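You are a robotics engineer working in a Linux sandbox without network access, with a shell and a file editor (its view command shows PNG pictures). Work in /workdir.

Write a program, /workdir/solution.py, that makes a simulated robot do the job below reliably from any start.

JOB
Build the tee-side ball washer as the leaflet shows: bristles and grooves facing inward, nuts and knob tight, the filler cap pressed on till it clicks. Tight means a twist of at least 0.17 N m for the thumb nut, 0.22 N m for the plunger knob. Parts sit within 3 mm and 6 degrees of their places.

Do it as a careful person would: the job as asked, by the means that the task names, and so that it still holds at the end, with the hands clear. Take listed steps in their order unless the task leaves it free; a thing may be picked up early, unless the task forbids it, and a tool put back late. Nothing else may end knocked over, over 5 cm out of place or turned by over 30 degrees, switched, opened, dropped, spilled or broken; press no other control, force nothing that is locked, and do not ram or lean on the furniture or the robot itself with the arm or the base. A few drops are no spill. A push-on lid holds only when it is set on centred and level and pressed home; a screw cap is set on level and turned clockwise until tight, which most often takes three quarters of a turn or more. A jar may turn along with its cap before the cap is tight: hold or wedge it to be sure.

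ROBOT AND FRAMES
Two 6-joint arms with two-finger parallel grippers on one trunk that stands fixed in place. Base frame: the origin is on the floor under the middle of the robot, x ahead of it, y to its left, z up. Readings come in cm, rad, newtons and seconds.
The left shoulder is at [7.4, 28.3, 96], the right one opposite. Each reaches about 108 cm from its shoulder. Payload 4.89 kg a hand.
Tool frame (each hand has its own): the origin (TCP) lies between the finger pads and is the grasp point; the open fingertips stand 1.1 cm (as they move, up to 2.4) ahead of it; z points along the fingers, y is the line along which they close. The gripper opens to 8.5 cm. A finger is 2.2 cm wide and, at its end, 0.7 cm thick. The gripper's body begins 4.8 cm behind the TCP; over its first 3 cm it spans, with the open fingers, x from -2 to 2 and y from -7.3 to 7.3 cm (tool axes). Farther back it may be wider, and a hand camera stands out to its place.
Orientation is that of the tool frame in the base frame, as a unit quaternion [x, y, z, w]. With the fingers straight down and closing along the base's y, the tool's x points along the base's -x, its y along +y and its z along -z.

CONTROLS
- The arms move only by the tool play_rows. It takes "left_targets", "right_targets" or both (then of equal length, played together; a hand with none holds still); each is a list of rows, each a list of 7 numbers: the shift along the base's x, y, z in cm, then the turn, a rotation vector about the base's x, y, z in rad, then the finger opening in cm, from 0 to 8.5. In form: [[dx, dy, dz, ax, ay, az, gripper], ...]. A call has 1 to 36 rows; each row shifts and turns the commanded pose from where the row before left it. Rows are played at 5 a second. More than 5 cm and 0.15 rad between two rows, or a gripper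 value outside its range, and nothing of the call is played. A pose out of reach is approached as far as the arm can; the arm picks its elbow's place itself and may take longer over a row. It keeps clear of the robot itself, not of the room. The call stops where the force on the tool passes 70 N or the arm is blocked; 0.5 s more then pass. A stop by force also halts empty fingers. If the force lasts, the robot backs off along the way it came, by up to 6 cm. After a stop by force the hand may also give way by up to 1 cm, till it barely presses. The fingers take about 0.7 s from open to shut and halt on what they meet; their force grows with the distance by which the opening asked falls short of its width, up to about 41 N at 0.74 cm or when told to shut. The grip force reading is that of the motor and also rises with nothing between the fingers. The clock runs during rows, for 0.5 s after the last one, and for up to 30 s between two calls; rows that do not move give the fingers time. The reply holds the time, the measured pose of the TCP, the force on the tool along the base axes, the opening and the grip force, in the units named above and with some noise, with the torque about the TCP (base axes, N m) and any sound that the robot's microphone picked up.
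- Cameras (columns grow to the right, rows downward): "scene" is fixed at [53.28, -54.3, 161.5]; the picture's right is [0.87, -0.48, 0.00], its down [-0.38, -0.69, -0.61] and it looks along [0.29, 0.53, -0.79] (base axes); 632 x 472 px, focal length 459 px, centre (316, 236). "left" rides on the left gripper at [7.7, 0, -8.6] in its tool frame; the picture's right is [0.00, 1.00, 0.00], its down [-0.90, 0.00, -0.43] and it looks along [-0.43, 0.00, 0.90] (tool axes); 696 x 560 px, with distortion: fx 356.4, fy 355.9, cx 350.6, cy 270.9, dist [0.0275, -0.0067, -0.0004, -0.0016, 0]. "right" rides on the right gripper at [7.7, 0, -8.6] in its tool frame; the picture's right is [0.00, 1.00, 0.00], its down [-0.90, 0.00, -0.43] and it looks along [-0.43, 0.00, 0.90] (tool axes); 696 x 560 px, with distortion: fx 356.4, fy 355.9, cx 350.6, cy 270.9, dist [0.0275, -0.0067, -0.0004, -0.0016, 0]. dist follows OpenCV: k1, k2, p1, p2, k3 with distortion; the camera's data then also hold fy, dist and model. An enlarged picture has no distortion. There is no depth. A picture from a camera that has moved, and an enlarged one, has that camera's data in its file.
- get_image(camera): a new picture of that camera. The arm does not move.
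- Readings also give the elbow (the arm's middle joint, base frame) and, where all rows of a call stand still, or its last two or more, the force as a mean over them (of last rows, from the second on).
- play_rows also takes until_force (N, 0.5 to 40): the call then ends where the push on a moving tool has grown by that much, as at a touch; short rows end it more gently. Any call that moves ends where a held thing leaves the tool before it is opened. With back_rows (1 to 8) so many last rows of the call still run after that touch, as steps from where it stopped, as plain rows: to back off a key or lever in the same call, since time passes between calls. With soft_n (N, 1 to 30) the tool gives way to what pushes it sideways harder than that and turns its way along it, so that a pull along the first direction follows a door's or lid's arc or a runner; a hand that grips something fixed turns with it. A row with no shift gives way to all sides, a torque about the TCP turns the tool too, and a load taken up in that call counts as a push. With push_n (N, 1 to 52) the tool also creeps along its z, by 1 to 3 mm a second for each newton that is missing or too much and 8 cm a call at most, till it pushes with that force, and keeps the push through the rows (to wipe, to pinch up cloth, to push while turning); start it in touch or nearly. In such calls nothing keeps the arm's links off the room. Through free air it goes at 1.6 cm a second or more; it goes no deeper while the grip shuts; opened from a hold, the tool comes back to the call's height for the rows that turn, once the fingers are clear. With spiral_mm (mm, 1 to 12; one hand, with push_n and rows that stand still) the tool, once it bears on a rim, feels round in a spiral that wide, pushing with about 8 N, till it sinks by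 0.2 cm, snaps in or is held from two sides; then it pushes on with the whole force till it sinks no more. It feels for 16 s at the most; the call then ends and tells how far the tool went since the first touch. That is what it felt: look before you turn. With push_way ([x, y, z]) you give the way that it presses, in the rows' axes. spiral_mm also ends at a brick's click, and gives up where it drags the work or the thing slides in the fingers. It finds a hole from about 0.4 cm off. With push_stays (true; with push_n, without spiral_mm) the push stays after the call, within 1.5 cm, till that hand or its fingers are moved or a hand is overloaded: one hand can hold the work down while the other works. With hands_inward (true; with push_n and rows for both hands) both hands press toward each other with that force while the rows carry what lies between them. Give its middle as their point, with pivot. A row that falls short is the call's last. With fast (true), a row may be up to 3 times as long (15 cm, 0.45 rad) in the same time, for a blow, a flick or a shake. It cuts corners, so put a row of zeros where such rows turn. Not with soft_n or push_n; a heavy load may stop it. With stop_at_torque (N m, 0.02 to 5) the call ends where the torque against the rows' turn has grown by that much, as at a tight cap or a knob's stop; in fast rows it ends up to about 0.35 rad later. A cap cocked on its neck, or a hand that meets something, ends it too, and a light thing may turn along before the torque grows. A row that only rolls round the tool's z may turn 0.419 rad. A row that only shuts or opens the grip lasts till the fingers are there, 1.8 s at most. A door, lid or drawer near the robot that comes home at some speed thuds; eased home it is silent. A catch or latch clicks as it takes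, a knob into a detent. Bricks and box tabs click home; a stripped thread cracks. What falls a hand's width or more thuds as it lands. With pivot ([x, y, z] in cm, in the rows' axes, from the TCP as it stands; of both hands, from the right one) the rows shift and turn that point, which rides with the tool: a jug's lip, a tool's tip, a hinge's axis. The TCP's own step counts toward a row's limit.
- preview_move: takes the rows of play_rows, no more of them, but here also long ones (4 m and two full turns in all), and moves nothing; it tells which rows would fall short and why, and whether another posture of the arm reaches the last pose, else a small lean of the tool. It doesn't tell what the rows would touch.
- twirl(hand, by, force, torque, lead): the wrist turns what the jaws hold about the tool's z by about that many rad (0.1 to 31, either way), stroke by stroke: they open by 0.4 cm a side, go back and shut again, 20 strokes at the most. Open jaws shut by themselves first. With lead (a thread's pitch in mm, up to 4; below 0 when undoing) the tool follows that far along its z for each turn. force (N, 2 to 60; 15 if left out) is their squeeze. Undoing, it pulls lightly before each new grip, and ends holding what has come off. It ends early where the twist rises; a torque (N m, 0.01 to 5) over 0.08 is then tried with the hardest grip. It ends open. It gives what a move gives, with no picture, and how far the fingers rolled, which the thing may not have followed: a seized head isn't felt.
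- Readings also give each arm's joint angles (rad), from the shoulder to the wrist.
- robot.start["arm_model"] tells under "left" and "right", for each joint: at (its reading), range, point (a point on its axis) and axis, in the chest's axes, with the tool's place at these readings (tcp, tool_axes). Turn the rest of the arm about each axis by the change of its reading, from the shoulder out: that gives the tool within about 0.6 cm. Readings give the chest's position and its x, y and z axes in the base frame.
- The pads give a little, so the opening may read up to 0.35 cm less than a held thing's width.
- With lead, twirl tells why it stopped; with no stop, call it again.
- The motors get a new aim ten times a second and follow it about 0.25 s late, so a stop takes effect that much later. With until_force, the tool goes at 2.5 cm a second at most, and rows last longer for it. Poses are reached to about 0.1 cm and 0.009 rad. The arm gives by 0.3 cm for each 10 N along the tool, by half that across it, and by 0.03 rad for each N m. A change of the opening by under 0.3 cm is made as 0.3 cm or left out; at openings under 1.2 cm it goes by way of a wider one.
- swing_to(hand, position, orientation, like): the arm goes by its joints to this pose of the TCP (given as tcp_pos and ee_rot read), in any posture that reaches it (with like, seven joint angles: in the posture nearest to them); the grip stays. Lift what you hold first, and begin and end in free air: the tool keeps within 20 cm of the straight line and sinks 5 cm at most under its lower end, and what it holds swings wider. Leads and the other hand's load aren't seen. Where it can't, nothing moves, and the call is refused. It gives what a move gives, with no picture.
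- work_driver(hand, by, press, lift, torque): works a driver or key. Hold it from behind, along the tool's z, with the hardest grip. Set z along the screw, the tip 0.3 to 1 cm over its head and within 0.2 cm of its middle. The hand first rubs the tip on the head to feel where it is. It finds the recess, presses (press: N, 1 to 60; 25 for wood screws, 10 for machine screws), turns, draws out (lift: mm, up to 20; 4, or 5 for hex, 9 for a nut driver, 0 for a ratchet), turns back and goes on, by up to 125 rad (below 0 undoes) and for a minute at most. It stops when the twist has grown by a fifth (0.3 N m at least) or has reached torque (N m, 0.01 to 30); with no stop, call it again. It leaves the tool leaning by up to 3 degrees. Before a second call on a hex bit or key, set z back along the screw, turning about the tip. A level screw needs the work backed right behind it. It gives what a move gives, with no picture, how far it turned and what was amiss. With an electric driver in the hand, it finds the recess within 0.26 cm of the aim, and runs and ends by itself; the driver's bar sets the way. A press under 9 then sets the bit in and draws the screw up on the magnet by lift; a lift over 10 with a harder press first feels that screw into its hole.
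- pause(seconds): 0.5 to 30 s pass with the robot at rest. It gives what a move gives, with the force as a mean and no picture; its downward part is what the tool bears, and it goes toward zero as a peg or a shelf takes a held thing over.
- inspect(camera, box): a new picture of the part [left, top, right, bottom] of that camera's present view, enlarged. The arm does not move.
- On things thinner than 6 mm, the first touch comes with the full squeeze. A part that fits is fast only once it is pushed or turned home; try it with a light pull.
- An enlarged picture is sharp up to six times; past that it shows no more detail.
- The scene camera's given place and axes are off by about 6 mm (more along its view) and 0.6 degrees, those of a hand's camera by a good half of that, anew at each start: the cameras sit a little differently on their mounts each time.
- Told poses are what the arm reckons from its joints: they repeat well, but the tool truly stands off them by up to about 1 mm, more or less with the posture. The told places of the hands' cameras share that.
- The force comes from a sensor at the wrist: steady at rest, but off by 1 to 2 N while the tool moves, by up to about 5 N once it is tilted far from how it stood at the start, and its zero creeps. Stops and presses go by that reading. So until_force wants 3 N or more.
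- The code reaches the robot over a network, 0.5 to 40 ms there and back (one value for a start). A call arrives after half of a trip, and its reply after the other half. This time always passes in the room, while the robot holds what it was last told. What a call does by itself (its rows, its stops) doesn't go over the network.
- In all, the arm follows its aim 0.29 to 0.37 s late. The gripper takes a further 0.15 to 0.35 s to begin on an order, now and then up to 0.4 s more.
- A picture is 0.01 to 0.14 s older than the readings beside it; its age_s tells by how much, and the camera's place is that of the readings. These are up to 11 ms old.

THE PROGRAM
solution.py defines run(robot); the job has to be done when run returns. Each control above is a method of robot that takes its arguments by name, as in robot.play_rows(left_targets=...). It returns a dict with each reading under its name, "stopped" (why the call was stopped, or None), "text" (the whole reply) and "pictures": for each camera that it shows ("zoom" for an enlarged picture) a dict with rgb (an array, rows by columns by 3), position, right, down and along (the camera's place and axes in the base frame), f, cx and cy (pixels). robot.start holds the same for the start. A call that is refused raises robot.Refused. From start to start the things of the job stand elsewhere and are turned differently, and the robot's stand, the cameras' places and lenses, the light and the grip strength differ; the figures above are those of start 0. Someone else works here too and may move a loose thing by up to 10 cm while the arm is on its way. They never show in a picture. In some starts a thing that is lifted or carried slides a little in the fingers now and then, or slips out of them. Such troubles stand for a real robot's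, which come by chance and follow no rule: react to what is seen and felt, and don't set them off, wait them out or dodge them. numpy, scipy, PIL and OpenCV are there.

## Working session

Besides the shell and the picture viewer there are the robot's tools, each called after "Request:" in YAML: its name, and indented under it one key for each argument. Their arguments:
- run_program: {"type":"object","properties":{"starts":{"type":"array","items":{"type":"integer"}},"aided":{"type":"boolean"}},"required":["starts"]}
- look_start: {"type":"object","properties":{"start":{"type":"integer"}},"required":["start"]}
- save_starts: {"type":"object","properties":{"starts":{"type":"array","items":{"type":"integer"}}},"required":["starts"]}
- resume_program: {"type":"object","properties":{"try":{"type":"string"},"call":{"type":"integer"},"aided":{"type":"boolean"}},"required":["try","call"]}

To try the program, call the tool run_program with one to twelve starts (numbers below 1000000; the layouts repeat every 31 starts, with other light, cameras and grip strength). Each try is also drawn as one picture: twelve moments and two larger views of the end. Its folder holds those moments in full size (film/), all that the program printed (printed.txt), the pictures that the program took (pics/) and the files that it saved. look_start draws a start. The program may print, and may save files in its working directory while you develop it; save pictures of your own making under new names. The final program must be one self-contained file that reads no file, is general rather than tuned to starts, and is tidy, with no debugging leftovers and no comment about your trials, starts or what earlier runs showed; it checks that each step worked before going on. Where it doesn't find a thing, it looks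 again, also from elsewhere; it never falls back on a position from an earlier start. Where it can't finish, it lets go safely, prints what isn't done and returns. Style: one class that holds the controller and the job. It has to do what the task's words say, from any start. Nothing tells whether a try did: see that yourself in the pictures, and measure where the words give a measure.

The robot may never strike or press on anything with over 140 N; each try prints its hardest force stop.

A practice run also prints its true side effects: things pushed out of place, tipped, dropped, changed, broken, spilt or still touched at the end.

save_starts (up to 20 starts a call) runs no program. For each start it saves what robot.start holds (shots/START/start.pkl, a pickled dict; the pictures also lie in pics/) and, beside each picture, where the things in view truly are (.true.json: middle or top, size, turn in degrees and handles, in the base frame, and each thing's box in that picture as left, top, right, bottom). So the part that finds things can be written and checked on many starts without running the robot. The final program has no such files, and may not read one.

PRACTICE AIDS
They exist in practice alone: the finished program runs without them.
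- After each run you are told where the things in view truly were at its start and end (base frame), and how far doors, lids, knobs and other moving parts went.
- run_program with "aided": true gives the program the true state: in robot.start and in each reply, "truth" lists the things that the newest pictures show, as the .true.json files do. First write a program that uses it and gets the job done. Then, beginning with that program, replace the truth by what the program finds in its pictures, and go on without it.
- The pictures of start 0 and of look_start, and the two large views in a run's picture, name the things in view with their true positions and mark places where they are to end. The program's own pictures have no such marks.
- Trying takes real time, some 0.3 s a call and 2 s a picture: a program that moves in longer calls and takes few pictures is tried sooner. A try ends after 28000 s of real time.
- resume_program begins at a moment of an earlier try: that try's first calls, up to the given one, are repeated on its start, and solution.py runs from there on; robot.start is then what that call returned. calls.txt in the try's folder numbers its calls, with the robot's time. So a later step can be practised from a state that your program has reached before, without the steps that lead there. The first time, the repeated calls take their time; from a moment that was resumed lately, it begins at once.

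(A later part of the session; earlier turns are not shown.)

```bash
cd /workdir && sed -n 1,22p solution.py && sed -n 255,335p solution.py && sed -n 488,800p solution.py
```

```text
"""Builds the tee-side ball washer.

Every part has a small solid model. The hand cameras find a part by its colour, a fit of the
model's edges gives its pose, and a planner picks a grasp that suits both the place where the
part lies and the place where it belongs. Lengths are in cm, poses are 4 x 4 matrices.
"""
from contextlib import suppress
from types import SimpleNamespace as Record

import cv2
import numpy as np
from scipy.ndimage import gaussian_filter1d, label
from scipy.spatial import ConvexHull
from scipy.spatial.transform import Rotation

X, Y, Z = np.eye(3)
BENCH = 74.0                                    # height of the bench top
NEAREST_WALL = 68.0                             # the wall to the robot's left is at least so far off


# ---------------------------------------------------------------- poses


def tipped(*degrees, axes=(X,)):
    return [pose(turn=axis * np.radians(d)) for d in degrees for axis in axes]


def lying(*rolls):
    return [pose(turn=X * np.pi / 2) @ level(0, 0, 0, roll) for roll in rolls]


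def grip(at, across, width, depth, cost=0.0):
    """The pads close along across on the point at, their tips up to depth beyond it."""
    return Record(at=np.array(at, float), across=across, width=width, depth=depth, cost=cost)


def part(name, colour, seen_at, rests=tipped(0), leans=(), twins=(), alike=(), round=False, grips=(),
         entry=0.0, bite=0.7, drop=0.0, lean=0.0, base=None, pitch=0.0, torque=0.0, presses=((0, 0),)):
    """What the job knows of a kind of thing.

    seen_at: the height of its top as it lies; rests: the attitudes in which it can lie; leans: further tips
    when it leans on something; twins: half turns that keep its outline but not its details; alike: half
    turns that change nothing; entry: the height in the tub at which it meets its slot or stud; bite: how far
    below that it is surely on; drop: how far above its seat it may be let go; lean: by how many degrees the
    tool may lean as it puts the part in; base: the part that carries its seat; pitch and torque: of its
    thread; presses: where a fingertip may press it home.
    """
    return Record(name=name, colour=colour, seen_at=seen_at, rests=rests, leans=leans, round=round, grips=grips,
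                  twins=[0 * Z, *(np.pi * axis for axis in twins)], alike=[np.pi * axis for axis in alike],
                  entry=entry, bite=bite, drop=drop, lean=lean, base=base, pitch=pitch, torque=torque,
                  presses=presses)


ASLANT = tipped(-30, -15, 15, 30)
PARTS = {
    'tub': part('tub', 'green', FLANGE, twins=[Z]),
    'rack': part('brush block', 'blue', 11.5),
    'block': part('brush block', 'wood', 4.0, twins=[Z]),
    'strip': part('brush strip', 'blue', 0.8, lying(180, 0, 76, -76) + tipped(0), ASLANT, [Y], entry=FLANGE, drop=6.0,
                  lean=55, grips=[grip((0, 0, 10.7), Y, 0.7, 0.8), grip((0, 0, 10.2), X, 2.2, 0.8, 1.0),
                                  grip((0, 0, 6.5), X, 2.2, 0.8, 3.0), grip((0, 0, 2.0), X, 2.2, 0.8, 6.0),
                                  grip((0, -0.75, 6.5), Y, 2.2, 0.8, 6.0)]),
    'rail': part('guide rail', 'white', 1.4, lying(0, 90) + tipped(0), ASLANT, [Z], [X], entry=FLANGE, drop=6.0,
                 lean=55, grips=[grip((0, 0, z), across, width, 0.8, cost)
                                 for z, cost in ((9.2, 0), (2.4, 0), (10.8, 2.5), (0.8, 2.5), (5.8, 4))
                                 for across, width in ((X, 1.6), (Y, 2.2))]),
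    'paddle': part('paddle', 'gold', 0.8, lying(0, 90) + tipped(0), ASLANT, [Y], [Z], entry=FLOOR + 11.6, drop=4.0,
                   lean=55, grips=[grip((0, 0, z), across, width, 1.0, cost + (width > 1))
                                   for z, cost in ((11.5, 0), (12.9, 1.5), (8.2, 4), (1.3, 6))
                                   for across, width in ((Y, 1.0), (X, 6.0))]),
    'gasket': part('gasket', 'red', 0.8, leans=tipped(-8, 8, axes=(X, Y)), twins=[Z], alike=[Y], entry=STUD_TOP,
                   drop=2.0, lean=45, presses=((0, 4.5), (0, -4.5), (5.6, 0), (-5.6, 0)),
                   grips=[grip((aside, side * 4.565, 0.2), Y, 1.79, 0.2, abs(aside) / 2)
                          for side in (1, -1) for aside in (0, -2.2, 2.2)]
                   + [grip((side * 5.64, aside, 0.2), X, 2.36, 0.2, 0.5 + abs(aside) / 2)
                      for side in (1, -1) for aside in (0, -1.8, 1.8)]),
    'cover': part('cover', 'green', 1.6, leans=tipped(-10, 10, axes=(X, Y)), twins=[Z], entry=STUD_TOP + 0.2,
                  lean=25, presses=((0, 3.7), (-2.9, -3.7), (2.9, -3.7), (5.6, 0), (-5.6, 0)),
                  grips=[grip((0, 0, 2.5), Y, 2.6, 0.65), grip((0, 0, 2.5), X, 7.58, 0.65, 1.5)]),
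    'nut': part('thumb nut', 'gold', 1.2, tipped(0, 90), tipped(15, 30, 60), [X], round=True, entry=STUD_TOP,
                bite=0.42, lean=8, pitch=0.1, torque=0.26, grips=[grip((0, 0, 0.64), Y, 2.28, 0.38)]),
    'cap': part('filler cap', 'black', 1.3, tipped(0, 90), tipped(15, 30, 60), [X], round=True, entry=14.5,
                bite=0.3, lean=8, base='cover', grips=[grip((0, 0, 0.75), Y, 2.4, 0.45)]),
    'bumper': part('bumper', 'black', 1.1, tipped(0, 90), tipped(-36, -18, 18, 36) + tipped(-14, 14, axes=(Y,)),
                   alike=[X, Y, Z], entry=FLOOR + 16.3, lean=12, base='paddle', presses=((2.0, 0), (-2.0, 0)),
                   grips=[grip((x, 0, 0.45), Y, 2.8, 0.33, abs(x)) for x in (0, -1.2, 1.2, -2.4, 2.4)]
                   + [grip((0, 0, 0.45), X, 7.6, 0.33, 2.0)]),
    'knob': part('knob', 'red', 2.8, tipped(0, 74, 180), tipped(-25, 25), round=True, entry=FLOOR + 16.3,
                 bite=0.35, lean=8, base='paddle', pitch=0.125, torque=0.3, grips=[grip((0, 0, 2.7), Y, 3.88, 1.1)]),
}
STEPS = ([('strip', level(x, y, FLOOR, 0 if y > 0 else 180)) for y in (3.13, -3.13) for x in (1.36, -1.36)]
         + [('rail', level(3.42, 0, FLOOR)), ('rail', level(-3.42, 0, FLOOR, 180)), ('paddle', level(0, 0, FLOOR)),
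            ('gasket', level(0, 0, FLANGE)), ('cover', level(0, 0, FLANGE + 0.4))]
         + [('nut', level(*STUDS[k], FLANGE + 2.0)) for k in (0, 2, 1, 3)]
         + [('cap', level(*NECK, FLANGE + 2.0)), ('bumper', level(0, 0, FLOOR + 14.1)),
            ('knob', level(0, 0, FLOOR + 15.0))])


# ---------------------------------------------------------------- pictures

ON_BENCH = (1, 1, 1e-4, 1e-5, 1e-5, 0.1)        # the spread of a thing that stands level on the bench
SWELL = 0.012                                   # how far outlines may seem to lie outside or inside
COARSE = (2.0, 1.5, 1.5, 1.0, 1.0, 0.7, 0.7, 0.5, 0.35)

BENCH_COLOUR = np.array([78.0, 92.0, 112.0])


def ramp(value, start, end):
    return np.clip((value - start) / (end - start), 0, 1)


def bench_colour(view):
    """The colour that the bench has in a wide view."""
    grid = np.stack(np.meshgrid(np.arange(64.0, 100), np.arange(-45.0, 50), BENCH), -1).reshape(-1, 3)
    pixels = project(view, grid)
    colours = sample(view.levels[1], pixels[in_picture(view, pixels)][None] / 2)[0]
    colour = np.median(colours, 0)
    for _ in range(3):
        off = np.log((colours + 8) / (colour + 8))
        colour = np.median(colours[np.ptp(off, axis=1) < np.percentile(np.ptp(off, axis=1), 60)], 0)
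    return colour


def colours_of(view):
    """For each colour, how much each pixel has of it."""
    if view.colours is None:
        image = cv2.GaussianBlur(view.levels[0], (0, 0), 0.9) * (BENCH_COLOUR / view.mount.bench) + 8
        r, g, b = np.log(image).astype(np.float32).transpose(2, 0, 1)
        red, blue, light = r - g, b - (r + g) / 2, np.maximum(np.maximum(r, g), b) - np.float32(np.log(120))
        green = ramp(red + 0.65 * blue, -0.1, -0.2) * ramp(blue, -0.35, -0.2) * ramp(red, -0.15, -0.25)
        scarlet = ramp(red + 0.3 * blue, 0.17, 0.3)
        warm = ramp(blue, 0.02, -0.1) * (1 - scarlet) * (1 - green)
        gold = np.maximum(ramp(red + 0.33 * blue, -0.01, -0.07) * ramp(blue, -0.08, -0.2), ramp(blue, -0.55, -0.75))
        plain = (1 - green) * (1 - scarlet) * (1 - warm)
        black = plain * ramp(light + 3 * blue, 0.12, -0.18) * ramp(light, -0.15, -0.35)
        white = (1 - green) * (1 - scarlet) * ramp(light - 2 * blue.clip(0), 0.0, 0.2) * ramp(blue, -0.2, -0.1) \
            * ramp(red, 0.07, 0.02)
        deep_blue = ramp(blue, 0.38, 0.5)
        view.colours = dict(green=green, red=scarlet, gold=warm * gold, black=black,
                            wood=warm * (1 - gold) * (1 - white), white=white, blue=deep_blue,
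                            bench=plain * (1 - black) * (1 - white) * (1 - deep_blue) * ramp(blue, 0.08, 0.14))
    return view.colours


def paint(canvas, to_pixels, solids, T, value=1):
    for solid in solids:
        outline = cv2.convexHull((to_pixels(apply(T, solid.corners)) * 16).astype(np.int32))
        cv2.fillConvexPoly(canvas, outline, value, cv2.LINE_8, 4)
    return canvas


def blocked(view, others=()):
    """The pixels that the fingers or the other things take up."""
    canvas = np.zeros(view.size[::-1], np.uint8)
    for solids, T, _ in view.hidden + [(MODELS[o.kind].solids, o.pose, 0) for o in others]:
        if (apply(inverse(camera_of(view)) @ T, solids[0].corners)[:, 2] > 0.5).all():
            paint(canvas, lambda points: project(view, points).clip(-2000, 2000), solids, T)
    return cv2.dilate(canvas, np.ones((3, 3))) > 0


def contrast_template(mask, rim):
    """Weights that give the mean inside a mask less the mean in a band around it."""
    band = cv2.dilate(mask, cv2.getStructuringElement(cv2.MORPH_ELLIPSE, (2 * rim + 1,) * 2)) - mask
    return (mask / max(mask.sum(), 1) - band / max(band.sum(), 1)).astype(np.float32)


CELL, CORNER, CELLS = 0.2, np.array([48.0, -80.0]), (380, 800)      # the plan: rows along x, columns along y


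def cell_place(cells):
    return CORNER + CELL * np.asarray(cells, float)


def place_cell(points):
    return ((np.asarray(points)[..., :2] - CORNER) / CELL).round().astype(int).clip(0, np.array(CELLS) - 1)


def plan_map(views, colour, z, others=()):
    """The bench from above: how much of a colour the views see at height z."""
    total, count = np.zeros(CELLS, np.float32), np.zeros(CELLS, np.float32)
    for view in views:
        C = camera_of(view)
        lens = np.array([[view.f[0], 0, view.centre[0]], [0, view.f[1], view.centre[1]], [0, 0, 1]])
        H = lens @ C[:3, :3].T @ np.array([CELL * Y, CELL * X, (*CORNER, z) - C[:3, 3]]).T
        free = (~blocked(view, others)).astype(np.float32)
        layers = np.dstack([colours_of(view)[colour] * free, free])
        layers = cv2.warpPerspective(layers.astype(np.float32), H, CELLS[::-1],
                                     flags=cv2.INTER_LINEAR | cv2.WARP_INVERSE_MAP)
        total += layers[..., 0]
        count += layers[..., 1]
    return total / np.maximum(count, 0.5)


def largest_region(mask):
    """The convex hull of the largest patch of a mask, as a mask."""
    contours = cv2.findContours(mask.astype(np.uint8), cv2.RETR_EXTERNAL, cv2.CHAIN_APPROX_SIMPLE)[0]
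    region = np.zeros(mask.shape, np.uint8)
    if contours:
        cv2.fillConvexPoly(region, cv2.convexHull(max(contours, key=cv2.contourArea)), 1)
    return region > 0


def morph(mask, operation, size):
    shape = cv2.getStructuringElement(cv2.MORPH_ELLIPSE, (int(size / CELL) | 1,) * 2)
    return cv2.morphologyEx(mask.astype(np.uint8), operation, shape) > 0


def surroundings(views, others):
    """The usable bench top, the wall to its left, and points on the leaflet and the low wooden stands."""
    plan = plan_map(views, 'bench', BENCH, others)
    plain = plan > 0.7
    (x0, y0), (x1, y1) = place_cell((68, -45)), place_cell((100, 50))
    faint = np.flatnonzero(morph((plan[x0:x1] > 0.3).mean(0, keepdims=True) > 0.3, cv2.MORPH_OPEN, 2.0))
    wall = max(NEAREST_WALL, cell_place((0, faint.max(initial=0)))[1] + 5.5)
    rows = np.flatnonzero(morph(plain[:, y0:y1].mean(1, keepdims=True) > 0.3, cv2.MORPH_OPEN, 2.0))
    columns = np.flatnonzero(morph(plain[x0:x1].mean(0, keepdims=True) > 0.7, cv2.MORPH_OPEN, 2.0))
    bench = np.zeros(CELLS, bool)
    bench[rows.min(initial=x0):rows.max(initial=x1), columns.min(initial=y0):columns.max(initial=y1)] = True
    white = (plan_map(views, 'white', BENCH, others) > 0.45) & bench
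    white[:place_cell((92, 0))[0]] = False
    leaflet = largest_region(morph(white, cv2.MORPH_CLOSE, 2.0))
    columns = np.flatnonzero(leaflet.any(0))[::4]
    foot = ring(cell_place(np.c_[leaflet.argmax(0)[columns], columns]), BENCH)
    bench &= ~np.maximum.accumulate(leaflet, 0)
    wood = (plan_map(views, 'wood', BENCH + 1, others) > 0.55) & morph(bench, cv2.MORPH_ERODE, 1.5)
    wood = morph(wood, cv2.MORPH_OPEN, 0.6)
    count, labels = cv2.connectedComponents(wood.astype(np.uint8))
    wood &= (np.bincount(labels.ravel(), minlength=count) * CELL ** 2 > 2.0)[labels]
    board = largest_region(morph(wood, cv2.MORPH_OPEN, 4.0))
    if board.any():
        corners = cv2.boxPoints(cv2.minAreaRect(cv2.findNonZero(board.astype(np.uint8))))
        board = cv2.fillConvexPoly(np.zeros(CELLS, np.uint8), corners.round().astype(np.int32), 1) > 0
    cloud = [foot + (0.3 * h, 0, h) for h in np.arange(0, 32.0, 0.8)]
    for mask, height in ((board, 1.0), (wood & ~morph(board, cv2.MORPH_DILATE, 1.5), 1.2)):
        cells = np.argwhere(mask)
        rim = ~morph(mask, cv2.MORPH_ERODE, 0.6)[mask]
        cloud.append(ring(cell_place(cells[rim | (cells % 2 == 0).all(1)]), BENCH + height))
        cloud.append(ring(cell_place(cells[rim]), BENCH + height / 2))
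    return Record(top=bench, wall=wall, cloud=np.concatenate(cloud))


def coloured(kind):
    return [solid for solid in MODELS[kind].solids if solid.colour == PARTS[kind].colour]


def resting(kind, rotation, at):
    """The pose of a thing that lies on the bench, turned so, with its middle over a place."""
    shape = MODELS[kind]
    T = pose(turn=rotation[:3, :3])
    return shifted(T, np.r_[at[:2] - apply(T, shape.middle)[:2], BENCH - apply(T, shape.corners)[:, 2].min()])


def sightings(views, kind, area, others=()):
    """Likely poses of a kind of thing in the wide views, each with a score, the best first."""
    part, shape = PARTS[kind], MODELS[kind]
    plan = plan_map(views, part.colour, BENCH + part.seen_at, others)
    size = int((shape.radius + 1.5) / CELL)
    best, poses, which = np.full(CELLS, -1, np.float32), [], np.zeros(CELLS, int)
    for degrees in [0] if part.round else range(0, 360 if kind == 'rack' else 180, 6):
        poses.append(resting(kind, level(0, 0, 0, degrees) @ part.rests[0], np.zeros(2)))
        tops = [s for s in coloured(kind) if apply(poses[-1], s.corners)[:, 2].max() > BENCH + part.seen_at - 1.5]
        mask = paint(np.zeros((2 * size + 1,) * 2, np.uint8), lambda p: p[:, 1::-1] / CELL + size, tops, poses[-1])
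        score = cv2.filter2D(plan, -1, contrast_template(mask, 4))
        which[score > best], best = len(poses) - 1, np.maximum(best, score)
    best[~area] = -1
    found = []
    while len(found) < 8 and best.max() > 0.15:
        cell = np.unravel_index(best.argmax(), CELLS)
        found.append((float(best[cell]), shifted(poses[which[cell]], (*cell_place(cell), 0))))
        cv2.circle(best, (int(cell[1]), int(cell[0])), int(min(4, 1.6 * np.median(shape.half)) / CELL), -1, -1)
    return found


def silhouette_search(views, kind, near, slack, rotations, heights, others):
    """For each rotation, the pose near a place at which the thing's outline best fits its colour."""
    shape, solids = MODELS[kind], coloured(kind)
    cell = max(shape.radius / 28, 0.07)
    rim = max(2, int(0.45 / cell))
    size = int(1.25 * shape.radius / cell) + rim + 1
    span = np.arange(-slack, slack + 1e-6, max(cell, slack / 14))
    grid = np.stack(np.meshgrid(near[0] + span, near[1] + span, heights), -1).reshape(-1, 3)
    middle, crops = grid.mean(0), []
    for view in views:
        centre = project(view, middle)
        scale = cell * view.f[0] / (apply(inverse(camera_of(view)), middle)[2])
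        if scale <= 0 or not in_picture(view, centre, -10):
            continue
        shifts = ((project(view, grid) - centre) / scale).round().astype(int)
        reach = abs(shifts).max()
        amount = np.where(blocked(view, others), 0.4, colours_of(view)[PARTS[kind].colour]).astype(np.float32)
        warp = np.c_[np.eye(2) * scale, centre - (size + reach) * scale]
        crop = cv2.warpAffine(cv2.GaussianBlur(amount, (0, 0), 0.4 * scale), warp, (2 * (size + reach) + 1,) * 2,
                              flags=cv2.INTER_LINEAR | cv2.WARP_INVERSE_MAP, borderValue=0.4)
        crops.append((view, centre, scale, crop, shifts + reach))
    found = []
    for R in rotations if crops else ():
        T, score = shifted(R, middle - apply(R, shape.middle)), 0
        for view, centre, scale, crop, shifts in crops:
            mask = np.zeros((2 * size + 1,) * 2, np.uint8)
            to_eye = apply(inverse(T), camera_of(view)[:3, 3]) - solids[0].middle
            before = [s for s in shape.solids if not s.colour and (s.middle - solids[0].middle)[1] * to_eye[1] > 0]
            for group, value in ((solids, 1), (before, 0)):
                paint(mask, lambda p: (project(view, p) - centre) / scale + size, group, T, value)
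            match = cv2.matchTemplate(crop, contrast_template(mask, rim), cv2.TM_CCORR)
            score = score + match[shifts[:, 1], shifts[:, 0]] / len(crops)
        bottom = grid[:, 2] - middle[2] + apply(T, shape.corners)[:, 2].min()
        score = score - 0.5 * (BENCH - 0.15 - bottom).clip(0)
        found.append((float(score.max()), shifted(T, grid[score.argmax()] - middle)))
    return sorted(found, key=lambda item: -item[0])


def attitudes(kind, sort):
    """Groups of rotations for a thing that lies 'flat', is 'leaning' or has 'tumbled' anyhow."""
    part = PARTS[kind]
    turns = [level(0, 0, 0, degrees) for degrees in range(0, 360, 15 if part.round else 5)]
    if sort == 'flat':
        return [distinct(kind, [turn @ rest for turn in turns]) for rest in part.rests]
    if sort == 'leaning':
        return [distinct(kind, [turn @ lean @ rest for lean in part.leans for turn in turns])
                for rest in part.rests if part.leans]
    k = np.arange(260) + 0.5
    rise, heading = 1 - k / 130, k * np.pi * (3 - np.sqrt(5))
    axes = np.c_[np.sqrt(1 - rise ** 2)[:, None] * np.c_[np.cos(heading), np.sin(heading)], rise]
    return [[pose(turn=swing(Z, axis)) @ turn for axis in axes for turn in turns[::99 if part.round else 4]]]


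def same_colour(kind, things):
    return [thing for thing in things if PARTS[thing.kind].colour == PARTS[kind].colour]


def recognise(views, kind, guess, slack, others, sorts, hints=()):
    """The pose of a loose thing near a guess, from two or more views; None if it isn't there."""
    part, shape = PARTS[kind], MODELS[kind]
    near, anywhere, results = apply(guess, shape.middle), 'tumbled' in sorts, []
    body = np.concatenate([solid.corners for solid in coloured(kind)])

    def refine(T, overlap, tilt, reaches):
        result = fit(views, kind, T, (0.5, 0.5, 0.5, tilt, tilt, max(tilt, 0.15)), reaches + FINE, others)
        sunk = max(0.0, BENCH - 0.08 - apply(result.pose, shape.corners)[:, 2].min())
        result.merit = result.evidence - sunk + 0.3 * overlap + 0.05 * (tilt < 0.01) - 9 * (result.count < 15)
        result.overlap = overlap
        results.append(result)
        return result.pose

    for sort in sorts:
        found, chosen = [], []
        for rotations in attitudes(kind, sort):
            lift = [apply(resting(kind, R, near), shape.middle)[2] for R in rotations[::3]]
            heights = (near[2] + np.linspace(-slack, slack, 13) if anywhere
                       else np.arange(min(lift), max(lift) + 1.3, 0.25))
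            found += silhouette_search(views, kind, near, slack, rotations, heights,
                                       same_colour(kind, others) if anywhere else others)
        for overlap, T in sorted(found, key=lambda item: -item[0]):
            if overlap > 0.25 and len(chosen) < 2 * len(sorts) - 1 and all(apart(kind, T, U) > 12 for _, U in chosen):
                chosen.append((overlap, T))
        for overlap, T in chosen:
            for twin in part.twins:
                start = T @ turned(np.eye(4), twin, (body.min(0) + body.max(0)) / 2)
                refine(start, overlap, 0.15, (0.35,))
                if sort == 'tumbled':
                    refine(start, overlap, 0.3, (0.9, 0.7, 0.5, 0.35))
                elif len(sorts) > 1 and sort == 'flat':
                    refine(refine(start, overlap, 1e-4, (0.7, 0.5, 0.35)), overlap, 0.15, ())
        for T in hints if sort == 'flat' else ():
            refine(T, chosen[0][0] if chosen else 0.3, 0.005, (0.35,))
        best = max(results, key=lambda result: result.merit, default=None)
        if best and best.found > 0.85 and best.overlap > 0.55 and not anywhere:
            break
    return best if best and best.found > 0.6 and best.count >= 15 else None


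def colour_share(view, kind, T, others):
    """How much of what should show of a thing has its colour."""
    points = apply(T, np.concatenate([skin(solid, 0.2) for solid in coloured(kind)]))
    bodies = [(MODELS[kind].solids, T, -0.04)] + view.hidden + [(MODELS[o.kind].solids, o.pose, 0.03) for o in others]
    points = points[in_picture(view, project(view, points))][:30000]
    pixels = project(view, points[~screened(points, camera_of(view)[:3, 3], bodies)])
    return float(sample(colours_of(view)[PARTS[kind].colour], pixels[None]).mean()) if len(pixels) else 0.0


def glimpses(views, kind, at, area, others):
    """Points in the space around a place where the views agree on a thing's colour, the likeliest first."""
    step, span = 0.5, np.arange(-17, 17, 0.5)
    grid = np.stack(np.meshgrid(at[0] + span, at[1] + span, BENCH + np.arange(0.25, 20, step), indexing='ij'), -1)
    points, votes = grid.reshape(len(span) ** 2, -1, 3), []
    for view in views:
        pixels = project(view, points)
        masked = sample(blocked(view, same_colour(kind, others)).astype(np.float32), pixels) > 0
        amount = sample(colours_of(view)[PARTS[kind].colour], pixels)
        votes.append((np.sign(amount - 0.4) * (in_picture(view, pixels) & ~masked)).ravel())
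    points, votes = points.reshape(-1, 3), np.array(votes)
    agreed = ((votes > 0).sum(0) >= 2) & area[tuple(place_cell(points).T)]
    bodies = [(MODELS[o.kind].solids, o.pose, 0.1) for o in others]
    for view, vote in zip(views, votes):
        vote[agreed] *= ~screened(points[agreed], camera_of(view)[:3, 3], bodies)
    agreed &= ((votes > 0).sum(0) >= 2) & (votes >= 0).all(0)
    labels = label(agreed.reshape(grid.shape[:3]), np.ones((3, 3, 3)))[0].ravel()
    bulk = sum(ConvexHull(solid.corners).volume for solid in coloured(kind))
    misfit = abs(np.log((np.bincount(labels)[1:] * step ** 3) / (1.5 * bulk)))
    return [points[labels == k + 1].mean(0) for k in np.argsort(misfit) if misfit[k] < 2.5]


def settled(kind, T):
    """A measured pose, made exact where the thing lies flat on the bench or on the board."""
    shape = MODELS[kind]
    up = max((*T[:3, :3].T, *-T[:3, :3].T), key=lambda axis: axis[2])
    flat = turned(T, swing(up, Z), apply(T, shape.middle))
    height = apply(flat, shape.corners)[:, 2].min() - BENCH
    if np.radians(angle(up, Z)) * shape.radius < 0.16 and abs(height - round(height)) < 0.22 and height < 1.5:
        return shifted(flat, Z * (round(height) - height))
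    return T


def apart(kind, A, B):
    """The angle between two attitudes of a thing, not counting turns that leave its outline alike."""
    part = PARTS[kind]
```

```bash
cd /workdir && sed -n 1150,1530p solution.py
```

```text
    return cv2.fillConvexPoly(np.zeros(CELLS, np.uint8), cv2.convexHull(cells.astype(np.int32)), 1) > 0


class Washer:
    """The controller and the job."""

    def __init__(self, robot):
        self.robot = robot
        self.mishaps = (RuntimeError, ValueError, cv2.error, robot.Refused)
        self.reading = robot.start
        chest = pose(robot.start['chest position'], np.array(robot.start['chest axes'], float).T)
        self.hands = []
        for name, side in (('left', 1), ('right', -1)):
            lens = robot.start['pictures'][name]
            self.hands.append(Record(
                name=name, side=side, base=apply(chest, robot.start['arm_model'][name]['point'][0]),
                wall=NEAREST_WALL, opening=WIDE, held=None, mount=Record(error=np.eye(4), bench=None), f=lens['f'],
                centre=np.array([lens['cx'], lens['cy']]), size=np.array(np.shape(lens['rgb'])[1::-1])))
        self.left, self.right = self.hands
        self.things = []                        # each with a kind, a pose and a state
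        self.tub = self.block = None
        self.bench = Record(top=np.ones(CELLS, bool), cloud=np.zeros((0, 3)))
        self.lost = []                          # things that are to be sought near where they were last
        self.misses = []                        # places where a close look found nothing
        self.failed = []                        # tool poses of grasps that went wrong
        self.surveys = 0
        self.covered = self.clicked = False

    # ------------------------------------------------------------ moving

    def read(self, hand, what):
        return np.array(self.reading[f'{hand.name}_{what}'], float)

    def tool(self, hand):
        return pose(self.read(hand, 'tcp_pos'), Rotation.from_quat(self.read(hand, 'ee_rot')).as_matrix())

    def rows(self, hand, poses):
        poses = [self.tool(hand), *poses]
        return [[*map(float, b[:3, 3] - a[:3, 3]), *map(float, turn_between(a, b)), float(hand.opening)]
                for a, b in zip(poses, poses[1:])]

    def send(self, rows, **options):
        """Plays the rows of one or both hands; tells why they stopped, or None."""
        count = max(map(len, rows.values()))
        rows = {f'{name}_targets': r + [[0] * 6 + r[-1][6:]] * (count - len(r)) for name, r in rows.items()}
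        for first in range(0, count, 36):
            self.reading = self.robot.play_rows(**{k: r[first:first + 36] for k, r in rows.items()}, **options)
            self.clicked |= any(sound in str(self.reading.get('heard')) for sound in ('snap', 'click'))
            if self.reading['stopped']:
                return self.reading['stopped']
        return None

    def play(self, hand, poses, opening=None, **options):
        if opening is not None:
            hand.opening = float(np.clip(opening, 0, WIDE))
        return self.send({hand.name: self.rows(hand, poses or [self.tool(hand)])}, **options)

    def move(self, hand, poses, opening=None, **options):
        """Plays a move that has to run to its end."""
        stopped = self.play(hand, poses, opening, **options)
        if stopped:
            raise RuntimeError(stopped)

    def cloud(self, without=()):
        """Points on everything that stands on the bench."""
        return np.concatenate([self.bench.cloud] + [apply(thing.pose, MODELS[thing.kind].cloud)
                                                    for thing in self.others(*without)])

    def others(self, *without):
        return [thing for thing in self.things if thing.state != 'held' and not any(thing is w for w in without)]

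    def room(self, hand, T, boxes, cloud):
        """The room that the hand and its load have at a pose."""
        room = min(clearance(hand, T, boxes, cloud))
        if hand.held:
            room = min(room, load_clearance(hand.held.kind, T @ hand.held.in_hand, cloud))
        return room

    def route(self, hand, goal, opening):
        """Poses that lead to a goal over everything that stands in the way."""
        start, cloud = self.tool(hand), self.cloud()
        boxes = gripper_boxes(hand.held.hold.width) if hand.held else gripper_boxes(opening, hand.opening)

        def room(T):
            return self.room(hand, T, boxes, cloud)

        def way_out(T):
            """The nearest pose behind T, along the tool, from which the hand can rise."""
            least = min(1.0, room(T) - 0.15)
            behind = (shifted(T, -back * T[:3, 2]) for back in range(0, 14, 2))
            return next((B for B in behind if all(room(shifted(B, Z * h)) >= least for h in range(1, 19, 2))), T)

        def free(T, ample):
            wanted = min([ample] + [there - 0.15 + 0.25 * np.linalg.norm(T[:2, 3] - at) for at, there in ends])
            return reaches(hand, T, spare) and room(T) >= wanted

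        spare = next((spare for spare in np.arange(-0.7, -15, -1) if reaches(hand, start, spare + 0.2)), -0.7)
        out, into = way_out(start), way_out(goal)
        ends = [(T[:2, 3], room(T)) for T in (start, out, into, goal)]
        for ample in (2.2, 1.0, 0.3):
            for height in [0, *np.arange(min(out[2, 3], into[2, 3]) + 3, 124, 3.0)]:
                raised = [drawn_in(hand, shifted(T, Z * (height - T[2, 3]))) for T in (out, into) if T[2, 3] < height]
                corners = [start, out, *raised, into, goal]
                legs = list(zip(corners, corners[1:]))
                if all(free(T, ample) for a, b in legs for T in glide(hand, a, b, 2.0, 0.12)[:-1]):
                    return [T for a, b in legs for T in glide(hand, a, b)]
        raise RuntimeError(f'the {hand.name} hand has no free way')

    def free_fingers(self, hand, opening):
        """Raises a hand till its fingers have room to go to an opening."""
        T, boxes, cloud = self.tool(hand), gripper_boxes(hand.opening, opening), self.cloud()
        if abs(opening - hand.opening) > 0.2:
            rise = next((r for r in range(12) if clearance(hand, shifted(T, Z * r), boxes, cloud)[0] > 0.7), 0)
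            if rise:
                self.move(hand, line(T, shifted(T, Z * rise), 1.5))

    def travel(self, hand, goal, opening=None):
        """Takes a hand to a pose, once the other one is out of its way."""
        other = self.right if hand is self.left else self.left
        if self.tool(other)[1, 3] * other.side < 44 or self.tool(other)[0, 3] > 56:
            self.park(other)
        self.go(hand, goal, opening)

    def go(self, hand, goal, opening=None):
        opening = hand.opening if opening is None or hand.held else opening
        self.free_fingers(hand, opening)
        self.move(hand, self.route(hand, goal, opening) + [goal], opening)
        if np.linalg.norm(self.tool(hand)[:3, 3] - goal[:3, 3]) > 1.0:
            raise RuntimeError(f'the {hand.name} hand fell short')

    def park(self, hand):
        roll = np.clip(roll_of(hand, self.tool(hand)), -2.0, 2.0)
        self.go(hand, rolled(hand, np.array([46.0, 47.0 * hand.side, 108.0]), -Z, roll))

    # ------------------------------------------------------------ looking

    def look(self, hand, at=None, radius=None):
        """A picture without distortion: of the whole view, or enlarged around a place."""
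        T, half = self.tool(hand), hand.size / 2
        middle = half
        if at is not None:
            q = apply(inverse(T @ CAMERA), at)
            half = half * np.clip(hand.f * radius * np.linalg.norm(q) / max(q[2], 1) ** 2 / half[1], 1 / 6, 1)
            middle = np.clip(q[:2] / max(q[2], 1) * hand.f + hand.centre, half, hand.size - half)
        box = [int(round(v)) for v in (*(middle - half), *(middle + half))]
        view = make_view(self.robot.inspect(camera=hand.name, box=box)['pictures']['zoom'], hand.mount)
        fingers = gripper_boxes(float(self.read(hand, 'opening'))).corners[5:]
        view.hidden = [([convex(corners) for corners in fingers], T, 0.06)]
        if hand.held:
            view.hidden.append((MODELS[hand.held.kind].solids, T @ hand.held.in_hand, 0.06))
        return view

    def viewpoint(self, hand, at, distance, unlike=(), roll=None, slant=0.0, without=()):
        """A tool pose from which the camera sees a place, from another side than the given eyes."""
        now, cloud, boxes = self.tool(hand), self.cloud(), gripper_boxes(WIDE)
        wish, keen = (roll_of(hand, now), 0.8) if roll is None else (roll, 5.0)
        outward = unit((at - hand.base) * (1, 1, 0))
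        options = []
        for lean in np.radians((0, 16, 32, 46, 58, -16)):
            z = unit(outward * np.sin(lean) - Z * np.cos(lean) + slant * np.cross(Z, outward))
            for turn in (np.clip(wish, -2.8, 2.8), *np.linspace(-2.8, 2.8, 9)):
                R = rolled(hand, at - z * 10, z, turn)[:3, :3]
                for aside in (0, -0.38, 0.38):
                    ray = R @ unit(np.array([-0.25, aside, 1]))
                    for far in (1, 1.35, 1.8):
                        T = pose(at - ray * distance * far - R @ CAMERA[:3, 3], R)
                        alike = sum(max(0, 36 - angle(ray, at - eye)) / 4 for eye in unlike)
                        options.append(((angle(ray, -Z) / 25) ** 2 + keen * abs(turn - wish) + alike + 4 * (far - 1)
                                        + abs(lean) + np.linalg.norm(T[:3, 3] - now[:3, 3]) / 40, T))
        bodies = [(MODELS[o.kind].solids, o.pose, 0.8) for o in self.others(*without) if o.state != 'loose']
        usable = []
        for _, T in sorted(options, key=lambda option: option[0]):
            if reaches(hand, T, 1.0) and T[2, 3] > BENCH + 8 and self.room(hand, T, boxes, cloud) > 2.2:
                if not screened(at[None] + Z, (T @ CAMERA)[:3, 3], bodies)[0]:
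                    return T
                usable.append(T)
        if not usable:
            raise RuntimeError(f'the {hand.name} camera cannot get near enough')
        return usable[0]

    def close_views(self, hand, at, radius, count=2, without=()):
        views = []
        for _ in range(count):
            eyes = [view.told[:3, 3] for view in views]
            self.travel(hand, self.viewpoint(hand, at, 17 + 0.7 * radius, eyes, without=without), WIDE)
            views.append(self.look(hand, at, radius))
        return views

    def wide_views(self):
        """Four pictures of the whole bench; each further survey takes them from elsewhere."""
        x, slant, shift = ((69, 0.05, 0), (66, 0.12, -6), (73, 0.0, 3))[self.surveys % 3]
        self.surveys += 1
        views = []
        for places in ((44, -16), (15, -45)):
            rows = {}
            for hand, y in zip(self.hands, places):
                goal = frame((x, y + shift, 121), (slant, 0, -1), Y)
                opening = hand.opening if hand.held else WIDE
                self.free_fingers(hand, opening)
                way, hand.opening = self.route(hand, goal, opening), opening
                rows[hand.name] = self.rows(hand, way + [goal])
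            self.send(rows)
            views += [self.look(hand) for hand in self.hands]
        for k, hand in enumerate(self.hands):
            hand.mount.bench = np.mean([bench_colour(view) for view in views[k::2]], 0)
        return views

    def add(self, kind, T, state):
        self.things.append(Record(kind=kind, pose=T, state=state, seat=None, doubted=False))
        return self.things[-1]

    def forget(self, thing):
        self.things = [other for other in self.things if other is not thing]

    def lose(self, thing):
        self.forget(thing)
        self.lost.append(thing)

    def standing(self, views, kind, others=(), least=0.4):
        """The pose of the tub or the brush block, which stand level on the bench; None if it isn't seen."""
        shape, starts = MODELS[kind], []
        turns = [level(0, 0, 0, degrees) for degrees in range(0, 360 // len(PARTS[kind].twins), 5)]
        for _, T in sightings(views, kind, self.bench.top, others)[:2]:
            starts += silhouette_search(views, kind, apply(T, shape.middle), 4.0, turns, [BENCH + shape.middle[2]],
                                        others)
        chosen = []
        for _, T in sorted(starts, key=lambda start: -start[0]):
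            if len(chosen) < 4 and all(apart(kind, T, other) > 18 or np.linalg.norm(T[:3, 3] - other[:3, 3]) > 3
                                       for other in chosen):
                chosen.append(T)
        results = [fit(views, kind, T @ pose(turn=twin), ON_BENCH, (1.0, 0.8, 0.6, 0.4, 0.3, 0.2), others)
                   for T in chosen for twin in PARTS[kind].twins]
        best = max(results, key=lambda result: result.evidence, default=None)
        return best.pose if best and best.found > least else None

    @staticmethod
    def carry(stand, riders, T):
        for thing in riders:
            thing.pose = T @ inverse(stand.pose) @ thing.pose
        stand.pose = T

    def set_tub(self, T):
        self.carry(self.tub, [thing for thing in self.things if thing.state == 'fitted'], T)

    def calibrate(self, hand):
        """Finds how the hand's camera truly sits, from views of the tub all round."""
        at, views = apply(self.tub.pose, (0, 0, FLANGE + 0.5)), []
        for distance, roll, slant in ((21, -2.4, 0), (30, -1.2, 0.5), (21, 0, -0.5), (30, 1.2, 0.5), (21, 2.4, 0)):
            eyes = [view.told[:3, 3] for view in views[-1:]]
            self.travel(hand, self.viewpoint(hand, at, distance, eyes, roll, slant * hand.side, [self.tub]), WIDE)
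            views.append(self.look(hand, at, 9.5))
        start, results = self.standing(views, 'tub', self.others(self.tub), 0), []
        for twin in () if start is None else PARTS['tub'].twins:
            hand.mount.error, before = hand.mount.error.copy(), hand.mount.error
            results.append(fit(views, 'tub', start @ pose(turn=twin), ON_BENCH, COARSE + FINE + FINE[-1:],
                               self.others(self.tub), mount=hand.mount))
            results[-1].error, hand.mount.error = hand.mount.error, before
        best = max(results, key=lambda result: result.found, default=None)
        if best is None or best.found < 0.6:
            raise RuntimeError('the tub does not show clearly')
        hand.mount.error = best.error
        self.set_tub(best.pose)

    def see_bench(self, views):
        self.bench = surroundings(views, self.others())
        self.left.wall = self.bench.wall

    def take_stock(self, views):
        """Finds the loose parts in the wide views."""
        self.things = [thing for thing in self.things if thing.state != 'loose']
        self.see_bench(views)
        area = morph(self.bench.top, cv2.MORPH_ERODE, 1.0)
        for kind in ('cover', 'gasket', 'paddle', 'strip', 'rail', 'knob', 'bumper', 'cap', 'nut'):
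            wanted = self.missing(kind)
            if wanted <= 0:
                continue
            ranked, others = [], self.others()
            for score, T in sightings(views, kind, area, others)[:wanted + 2]:
                result = recognise(views, kind, T, 0.8, others, ('flat',))
                at = apply(T, MODELS[kind].middle)
                score -= 0.2 * sum(k == kind and np.linalg.norm((at - p)[:2]) < 1.5 for k, p in self.misses)
                ranked.append((score + 0.5 * result.overlap, result.pose) if result else (score, T))
            for score, T in sorted(ranked, key=lambda item: -item[0])[:wanted]:
                if score > 0.25:
                    self.add(kind, T, 'loose')

    def nearer_hand(self, at):
        return min(self.hands, key=lambda hand: np.linalg.norm((at - hand.base)[:2]) - 6 * (hand is self.right))

    def locate(self, thing):
        """Measures a loose thing from near by; tells whether it is there."""
        shape, others = MODELS[thing.kind], self.others(thing)
        at = apply(thing.pose, shape.middle)
        if thing.state == 'astray':
            homes = [stand.pose @ T for stand, places in ((self.block, RACKED), (self.tub, STEPS))
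                     for kind, T in places if kind == thing.kind]
            views = self.close_views(self.nearer_hand(at), at, 1.2 * shape.radius + 3, 3, [thing])
            result = recognise(views, thing.kind, thing.pose, 1.5 + 0.2 * shape.radius, others,
                               ('flat', 'leaning', 'tumbled'),
                               [T for T in homes if np.linalg.norm((T[:3, 3] - at)[:2]) < 3])
        else:
            views = self.close_views(self.nearer_hand(at), at, shape.radius + 2.5, 2, [thing])
            result = recognise(views, thing.kind, thing.pose, 1.6, others, ('flat', 'leaning'), [thing.pose])
        if result is None or any(other.kind == thing.kind and other.state in ('fitted', 'racked') and np.linalg.norm(
                apply(other.pose, shape.middle) - apply(result.pose, shape.middle)) < 1.0 for other in others):
            return False
        thing.pose = settled(thing.kind, result.pose)
        return True

    def hunt(self, kind, place):
        """Seeks a thing that may lie anyhow, and on anything, around a place; None if it isn't there."""
        at, others = np.r_[place[:2], BENCH + 4], self.others()
        views = self.close_views(self.nearer_hand(at), at, 22, 3)
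        seats = [seat for k, seat in STEPS if k == kind and not any(thing.seat is seat for thing in others)]
        points = [apply(self.tub.pose @ seat, MODELS[kind].middle) for seat in seats
                  if np.median([colour_share(view, kind, self.tub.pose @ seat, others) for view in views]) > 0.6]
        for point in (glimpses(views, kind, at, morph(self.bench.top, cv2.MORPH_DILATE, 8.0), others)[:2] + points):
            thing = self.add(kind, pose(point - MODELS[kind].middle), 'astray')
            if self.locate(thing):
                for seat in seats:
                    off = inverse(self.tub.pose @ seat) @ thing.pose
                    if np.hypot(*off[:2, 3]) < 0.4 and any(angle(T[:3, 2], Z) < 6 and T[0, 0] > 0.9
                                                           for T in forms(kind, off)):
                        thing.state, thing.seat = 'fitted', seat
                return thing
            self.forget(thing)
        return None

    def missing(self, kind):
        """How many things of a kind are not accounted for."""
        return sum(k == kind for k, _ in STEPS) - sum(thing.kind == kind for thing in self.things)

    def find(self, kind):
        """A thing of this kind that is still to be fitted, with its pose measured."""
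        for places in ((), [self.tub.pose[:3, 3]], [self.block.pose[:3, 3]], ()):
            for thing in [t for state in ('astray', 'racked', 'loose') for t in self.things
                          if t.kind == kind and t.state == state]:
                if thing.state == 'racked' or self.locate(thing):
                    return thing
                self.misses.append((kind, apply(thing.pose, MODELS[kind].middle)))
                self.forget(thing)
                places = [self.misses[-1][1], *places]
            for place in places:
                thing = self.hunt(kind, place)
                if thing:
                    return thing
            self.take_stock(self.wide_views())
        raise RuntimeError(f'the {PARTS[kind].name} is not to be seen')

    def get_bearings(self):
        """Finds the tub and the brush block, sets the cameras right and finds the other parts."""
        for _ in range(3):
            views = self.wide_views()
            tub = self.standing(views, 'tub')
            rack = None if tub is None else self.standing(views, 'rack', [Record(kind='tub', pose=tub)])
            if rack is not None:
                break
        else:
            raise RuntimeError('the tub or the brush block is not to be seen')
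        self.things = []
        self.tub = self.add('tub', tub, 'standing')
        self.block = block = self.add('rack', rack, 'standing')
        self.see_bench(views)
        for hand in self.hands[::-1]:
            self.calibrate(hand)
        at = apply(rack, (0, 0, 9))
        close = self.close_views(self.nearer_hand(at), at, 14, without=[block])
        starts = [rack, self.standing(views, 'rack', [self.tub]), self.standing(close, 'rack', [self.tub])]
        seen = max((fit(close, 'rack', T, ON_BENCH, (0.8, 0.6, 0.4, 0.3, 0.2, 0.12), [self.tub])
                    for T in starts if T is not None), key=lambda result: result.evidence)
        if seen.found < 0.55:
            raise RuntimeError('the brush block does not show clearly')
        block.kind, block.pose = 'block', seen.pose
        for kind, T in RACKED:
            self.add(kind, seen.pose @ T, 'racked')
        self.take_stock(views)

    # ------------------------------------------------------------ taking and setting down

    def grip_holds(self, hand):
        return -0.6 < self.read(hand, 'opening') - hand.held.hold.width < 0.3
```

```bash
cd /workdir && cat dev/lib.py | head -80; cat dev/x_survey.py | head -60; cat dev/seq.py; sed -n 336,372p solution.py; ls runs/034_start1044/pics | head -20; cat runs/034_start1044/pics/$(ls runs/034_start1044/pics | grep json | sed -n 5p)
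```

```text
import glob,json,sys,time,pickle
src=''.join(open(f).read() for f in sorted(glob.glob('/workdir/src/[a-y]_*.py')))
exec(compile(src,'main','exec'))
np.set_printoptions(precision=3,suppress=True,linewidth=170)
def loadpic(png):
    j=json.load(open(png[:-4]+'.json')); j['rgb']=cv2.imread(png)[:,:,::-1].copy(); return j
def overlay(view,items,k=1,others=()):
    im=cv2.resize(view.levels[0].astype(np.uint8)[:,:,::-1],None,fx=k,fy=k,interpolation=cv2.INTER_CUBIC)
    for kind,T in items:
        e,o=visible_edges(view,kind,T,others)
        for u,oo in zip((project(view,apply(T,e[:,0]))+.5)*k-.5,o):
            cv2.circle(im,(int(u[0]*16),int(u[1]*16)),18,(255,0,255) if oo else (255,255,0),-1,cv2.LINE_AA,4)
    return im
def mont(ims,cols,name,scale=1):
    ims=[cv2.resize(i,None,fx=scale,fy=scale,interpolation=cv2.INTER_AREA if scale<1 else cv2.INTER_CUBIC) for i in ims]
    h=max(i.shape[0] for i in ims);w=max(i.shape[1] for i in ims)
    M=np.zeros((((len(ims)+cols-1)//cols)*h,cols*w,3),np.uint8)
    for k,i in enumerate(ims): M[(k//cols)*h:(k//cols)*h+i.shape[0],(k%cols)*w:(k%cols)*w+i.shape[1]]=i
    cv2.imwrite(name,M)
def truth(s):
    seen={}
    for c in ['scene','left','right']:
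        for t in json.load(open(f'/workdir/shots/{s%31}/pics/000_{c}.true.json'))['things']:
            seen.setdefault((t['name'],tuple(t['centre'])),t)
    return list(seen.values())
def ps(T): return f"{T[:3,3]} yaw {yaw_of(T):.2f} tilt {angle(T[:3,2],Z):.2f}"
CC=dict(green=(0,200,0),red=(0,0,255),brass=(0,255,255),black=(255,0,255),wood=(30,70,140),white=(255,255,255),blue=(255,128,0),bench=(70,70,70))
def classimg(v):
    c=colours_of(v); return np.clip(sum(c[k][...,None]*np.array(x) for k,x in CC.items()),0,255).astype(np.uint8)
KIND={'washer tub':'tub','lid gasket':'gasket','washer cover':'cover','splash bumper':'bumper','thumb nut':'nut','plunger knob':'knob','ball paddle':'paddle','guide rail':'rail','brush strip':'strip','filler cap':'cap'}
def survey_set(run):
    M=[Record(error=np.eye(4)),Record(error=np.eye(4))]
    V=[make_view(loadpic(f),M[i%2]) for i,f in enumerate(sorted(glob.glob(f'{run}/pics/*zoom.png'))[:4])]
    for v in V: v.hidden=[([convex(c) for c in gripper_boxes(8.5).corners[5:]],v.told@inverse(CAMERA),0.06)]
    for k in (0,1): M[k].bench=np.mean([bench_colour(v) for v in V[k::2]],0)
    return V
def getview(run,n,mount,hidden):
    v=make_view(loadpic(f'{run}/pics/{n:03d}_zoom.png'),mount); v.hidden=hidden; v.n=n; return v
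def getrec(f):
    run=f.rsplit('/',1)[0]; vs,kind,T,a,k,r=pickle.load(open(f,'rb'))
    return [getview(run,*x) for x in vs],kind,T,a,k,r
def crop(im,view,kind,T,k=1,m=1.25):
    uv=(project(view,apply(T,MODELS[kind].corners))+.5)*k; c=(uv.min(0)+uv.max(0))/2; r=(uv.max(0)-uv.min(0)).max()/2*m
    return cv2.warpAffine(im,np.c_[np.eye(2)*r/160,c-r],(320,320),flags=cv2.INTER_LINEAR|cv2.WARP_INVERSE_MAP)
def tile(view,kind,T,others=(),size=320,m=1.25):
    uv=project(view,apply(T,MODELS[kind].corners)); c=(uv.min(0)+uv.max(0))/2; r=(uv.max(0)-uv.min(0)).max()/2*m; k=size/2/r
    im=cv2.warpAffine(view.levels[0].astype(np.uint8)[:,:,::-1],np.c_[np.eye(2)/k,c-r],(size,size),flags=cv2.INTER_CUBIC|cv2.WARP_INVERSE_MAP)
    e,o=visible_edges(view,kind,T,others)
    for u,oo in zip((project(view,apply(T,e[:,0]))-c+r)*k,o): cv2.circle(im,(int(u[0]*16),int(u[1]*16)),14,(255,0,255) if oo else (255,255,0),-1,cv2.LINE_AA,4)
    cv2.putText(im,f'{getattr(view,"n","")} {kind}',(3,14),0,.5,(255,255,255)); return im
def fs(r): return 'None' if r is None else f"{ps(r.pose)} found {r.found:.2f} n {r.count} ev {r.evidence:.2f} ov {getattr(r,'overlap',0):.2f}"
def picfile(run,n):
    calls=[int(l.split()[0]) for l in open(f'{run}/calls.txt') if l.split()[-1]=='inspect']
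    fs_=sorted(glob.glob(f'{run}/pics/*_zoom.png'),key=lambda f:int(f.split('/')[-1].split('_')[0]))
    return fs_[calls.index(n)-len(calls)]
def getview(run,n,mount,hidden):
    v=make_view(loadpic(picfile(run,n)),mount); v.hidden=hidden; v.n=n; return v
def run(robot):
    w=Washer(robot)
    v=w.survey_views()
    print(w.reading['clock'],w.reading['stopped'],w.tool(w.left)[:3,3],w.tool(w.right)[:3,3])
    robot.get_image(camera='right')
import sys,re,glob
for d in sorted(glob.glob(sys.argv[1])):
    L=[l.split() for l in open(d+'/calls.txt') if l[0].isdigit()]
    s=''.join(l[3][0] for l in L)
    print(d,[ (m.start()+1,L[m.start()][1]) for m in re.finditer('piipii',s)], open(d+'/printed.txt').read().replace('\n',' | ')[:200])
FINE = (0.25, 0.15, 0.1, 0.07, 0.05, 0.04)      # how far from the model an edge is sought, round by round


def make_view(picture, mount):
    """A picture with its camera; mount.error is that camera's correction."""
    axes = np.array([picture['right'], picture['down'], picture['along']], float).T
    levels = [np.asarray(picture['rgb'], np.float32)]
    for _ in range(4):
        levels.append(cv2.pyrDown(levels[-1]))
    return Record(levels=levels, told=pose(picture['position'], Rotation.from_matrix(axes).as_matrix()),
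                  mount=mount, f=np.array([picture['f'], picture.get('fy', picture['f'])], float),
                  centre=np.array([picture['cx'], picture['cy']]) - 0.5,
                  size=np.array(levels[0].shape[1::-1]), hidden=[], colours=None)


def camera_of(view):
    return view.told @ view.mount.error


def project(view, points):
    C = camera_of(view)
    q = (np.asarray(points, float) - C[:3, 3]) @ C[:3, :3]
    return q[..., :2] / np.maximum(q[..., 2:], 0.1) * view.f + view.centre


def rays(view, pixels):
    n = (np.asarray(pixels, float) - view.centre) / view.f
    return unit(np.concatenate([n, np.ones_like(n[..., :1])], -1) @ camera_of(view)[:3, :3].T)


def sample(image, pixels):
    pixels = np.asarray(pixels, np.float32)
    return cv2.remap(image, pixels[..., 0], pixels[..., 1], cv2.INTER_LINEAR, borderMode=cv2.BORDER_REPLICATE)


def in_picture(view, pixels, border=3):
    return ((pixels > border) & (pixels < view.size - 1 - border)).all(-1)
000_left.json
000_left.png
000_right.json
000_right.png
000_scene.json
000_scene.png
002_zoom.json
002_zoom.png
003_zoom.json
003_zoom.png
005_zoom.json
005_zoom.png
006_zoom.json
006_zoom.png
011_zoom.json
011_zoom.png
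013_zoom.json
013_zoom.png
016_zoom.json
016_zoom.png
{"position": [60.99, -15.91, 129.27], "right": [0.0012, 1.0, -0.002], "down": [0.8819, -0.0001, 0.4713], "along": [0.4713, -0.0023, -0.8819], "f": 362.1, "cx": 348.9, "cy": 271.7, "age_s": 0.089}
```

```bash
cd /workdir && python dev/seq.py 'runs/034*' 2>&1 | cut -c1-400 | head -60; cat dev/x9.py | head -60
```

```text
runs/034_start1042 [(1, '2.5')] The ball washer is built. | 
runs/034_start1044 [(1, '1.9'), (423, '1272.1'), (447, '1317.2'), (471, '1358.8'), (477, '1365.8'), (485, '1375.2'), (496, '1392.1'), (509, '1415.3'), (522, '1437.8'), (528, '1444.8'), (536, '1453.6'), (547, '1470.5'), (560, '1494.0'), (573, '1516.0'), (579, '1523.2'), (587, '1533.7'), (598, '1550.3'), (611, '1573.5'), (624, '1595.6'), (630, '1602.8'), (638, '1612.0'), (649, '1630.9'), (662, '1654
runs/034_start1045 [(1, '2.5'), (49, '109.2'), (98, '214.3'), (292, '578.0')] Trouble: stopped in row 7 (left hand): the held thing left the tool; the commanded pose is now the measured one | Trouble: the tub did not slide freely | Trouble: the fingers have no good hold of the 
runs/034_start1046 [(1, '2.7')] The ball washer is built. | 
runs/034_start1047 [(1, '2.1'), (230, '449.5'), (376, '1198.0'), (480, '1601.6'), (527, '1689.0')] Trouble: the cover is not where it was | Trouble: stopped in row 5 (right hand): the held thing left the tool; the commanded pose is now the measured one | Trouble: the thumb nut is not where it was |
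runs/034_start1048 [(1, '2.1'), (454, '1424.6'), (469, '1450.2')] Trouble: the filler cap does not sit well in the hand | Trouble: the filler cap does not sit well in the hand | The ball washer is built. | 
runs/034_start1049 [(1, '2.3'), (486, '1442.3'), (520, '1532.9')] Trouble: the bumper is not where it was | The ball washer is built. | 
runs/034_start1050 [(1, '2.5'), (433, '1403.4'), (460, '1454.3')] The ball washer is built. | 
runs/034_start1051 [(1, '2.6')] The ball washer is built. | 
runs/034_start1052 [(1, '2.2')] The ball washer is built. | 
runs/034_start1053 [(1, '1.9')] The ball washer is built. | 
runs/034_start1054 [(1, '1.9'), (441, '1408.2'), (458, '1434.3')] Trouble: the filler cap does not sit well in the hand | Trouble: the filler cap does not sit well in the hand | The ball washer is built. | 
_send = Washer.send
def send(self, rows, **o):
    if o.get('until_force') in (15, 13):
        r = rows['left']
        for i in range(0, len(r), 5):
            s = _send(self, {'left': r[i:i + 5]}, **o); log('   drag', state(self.left))
            if s: return s
        return None
    return _send(self, rows, **o)
Washer.send = send
def run(robot):
    w = begin(robot)
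    try:
        w.persist(w.get_bearings); w.persist(w.bring_tub_near); print('ok')
    except Exception: log(traceback.format_exc()); print('FAILED')
```

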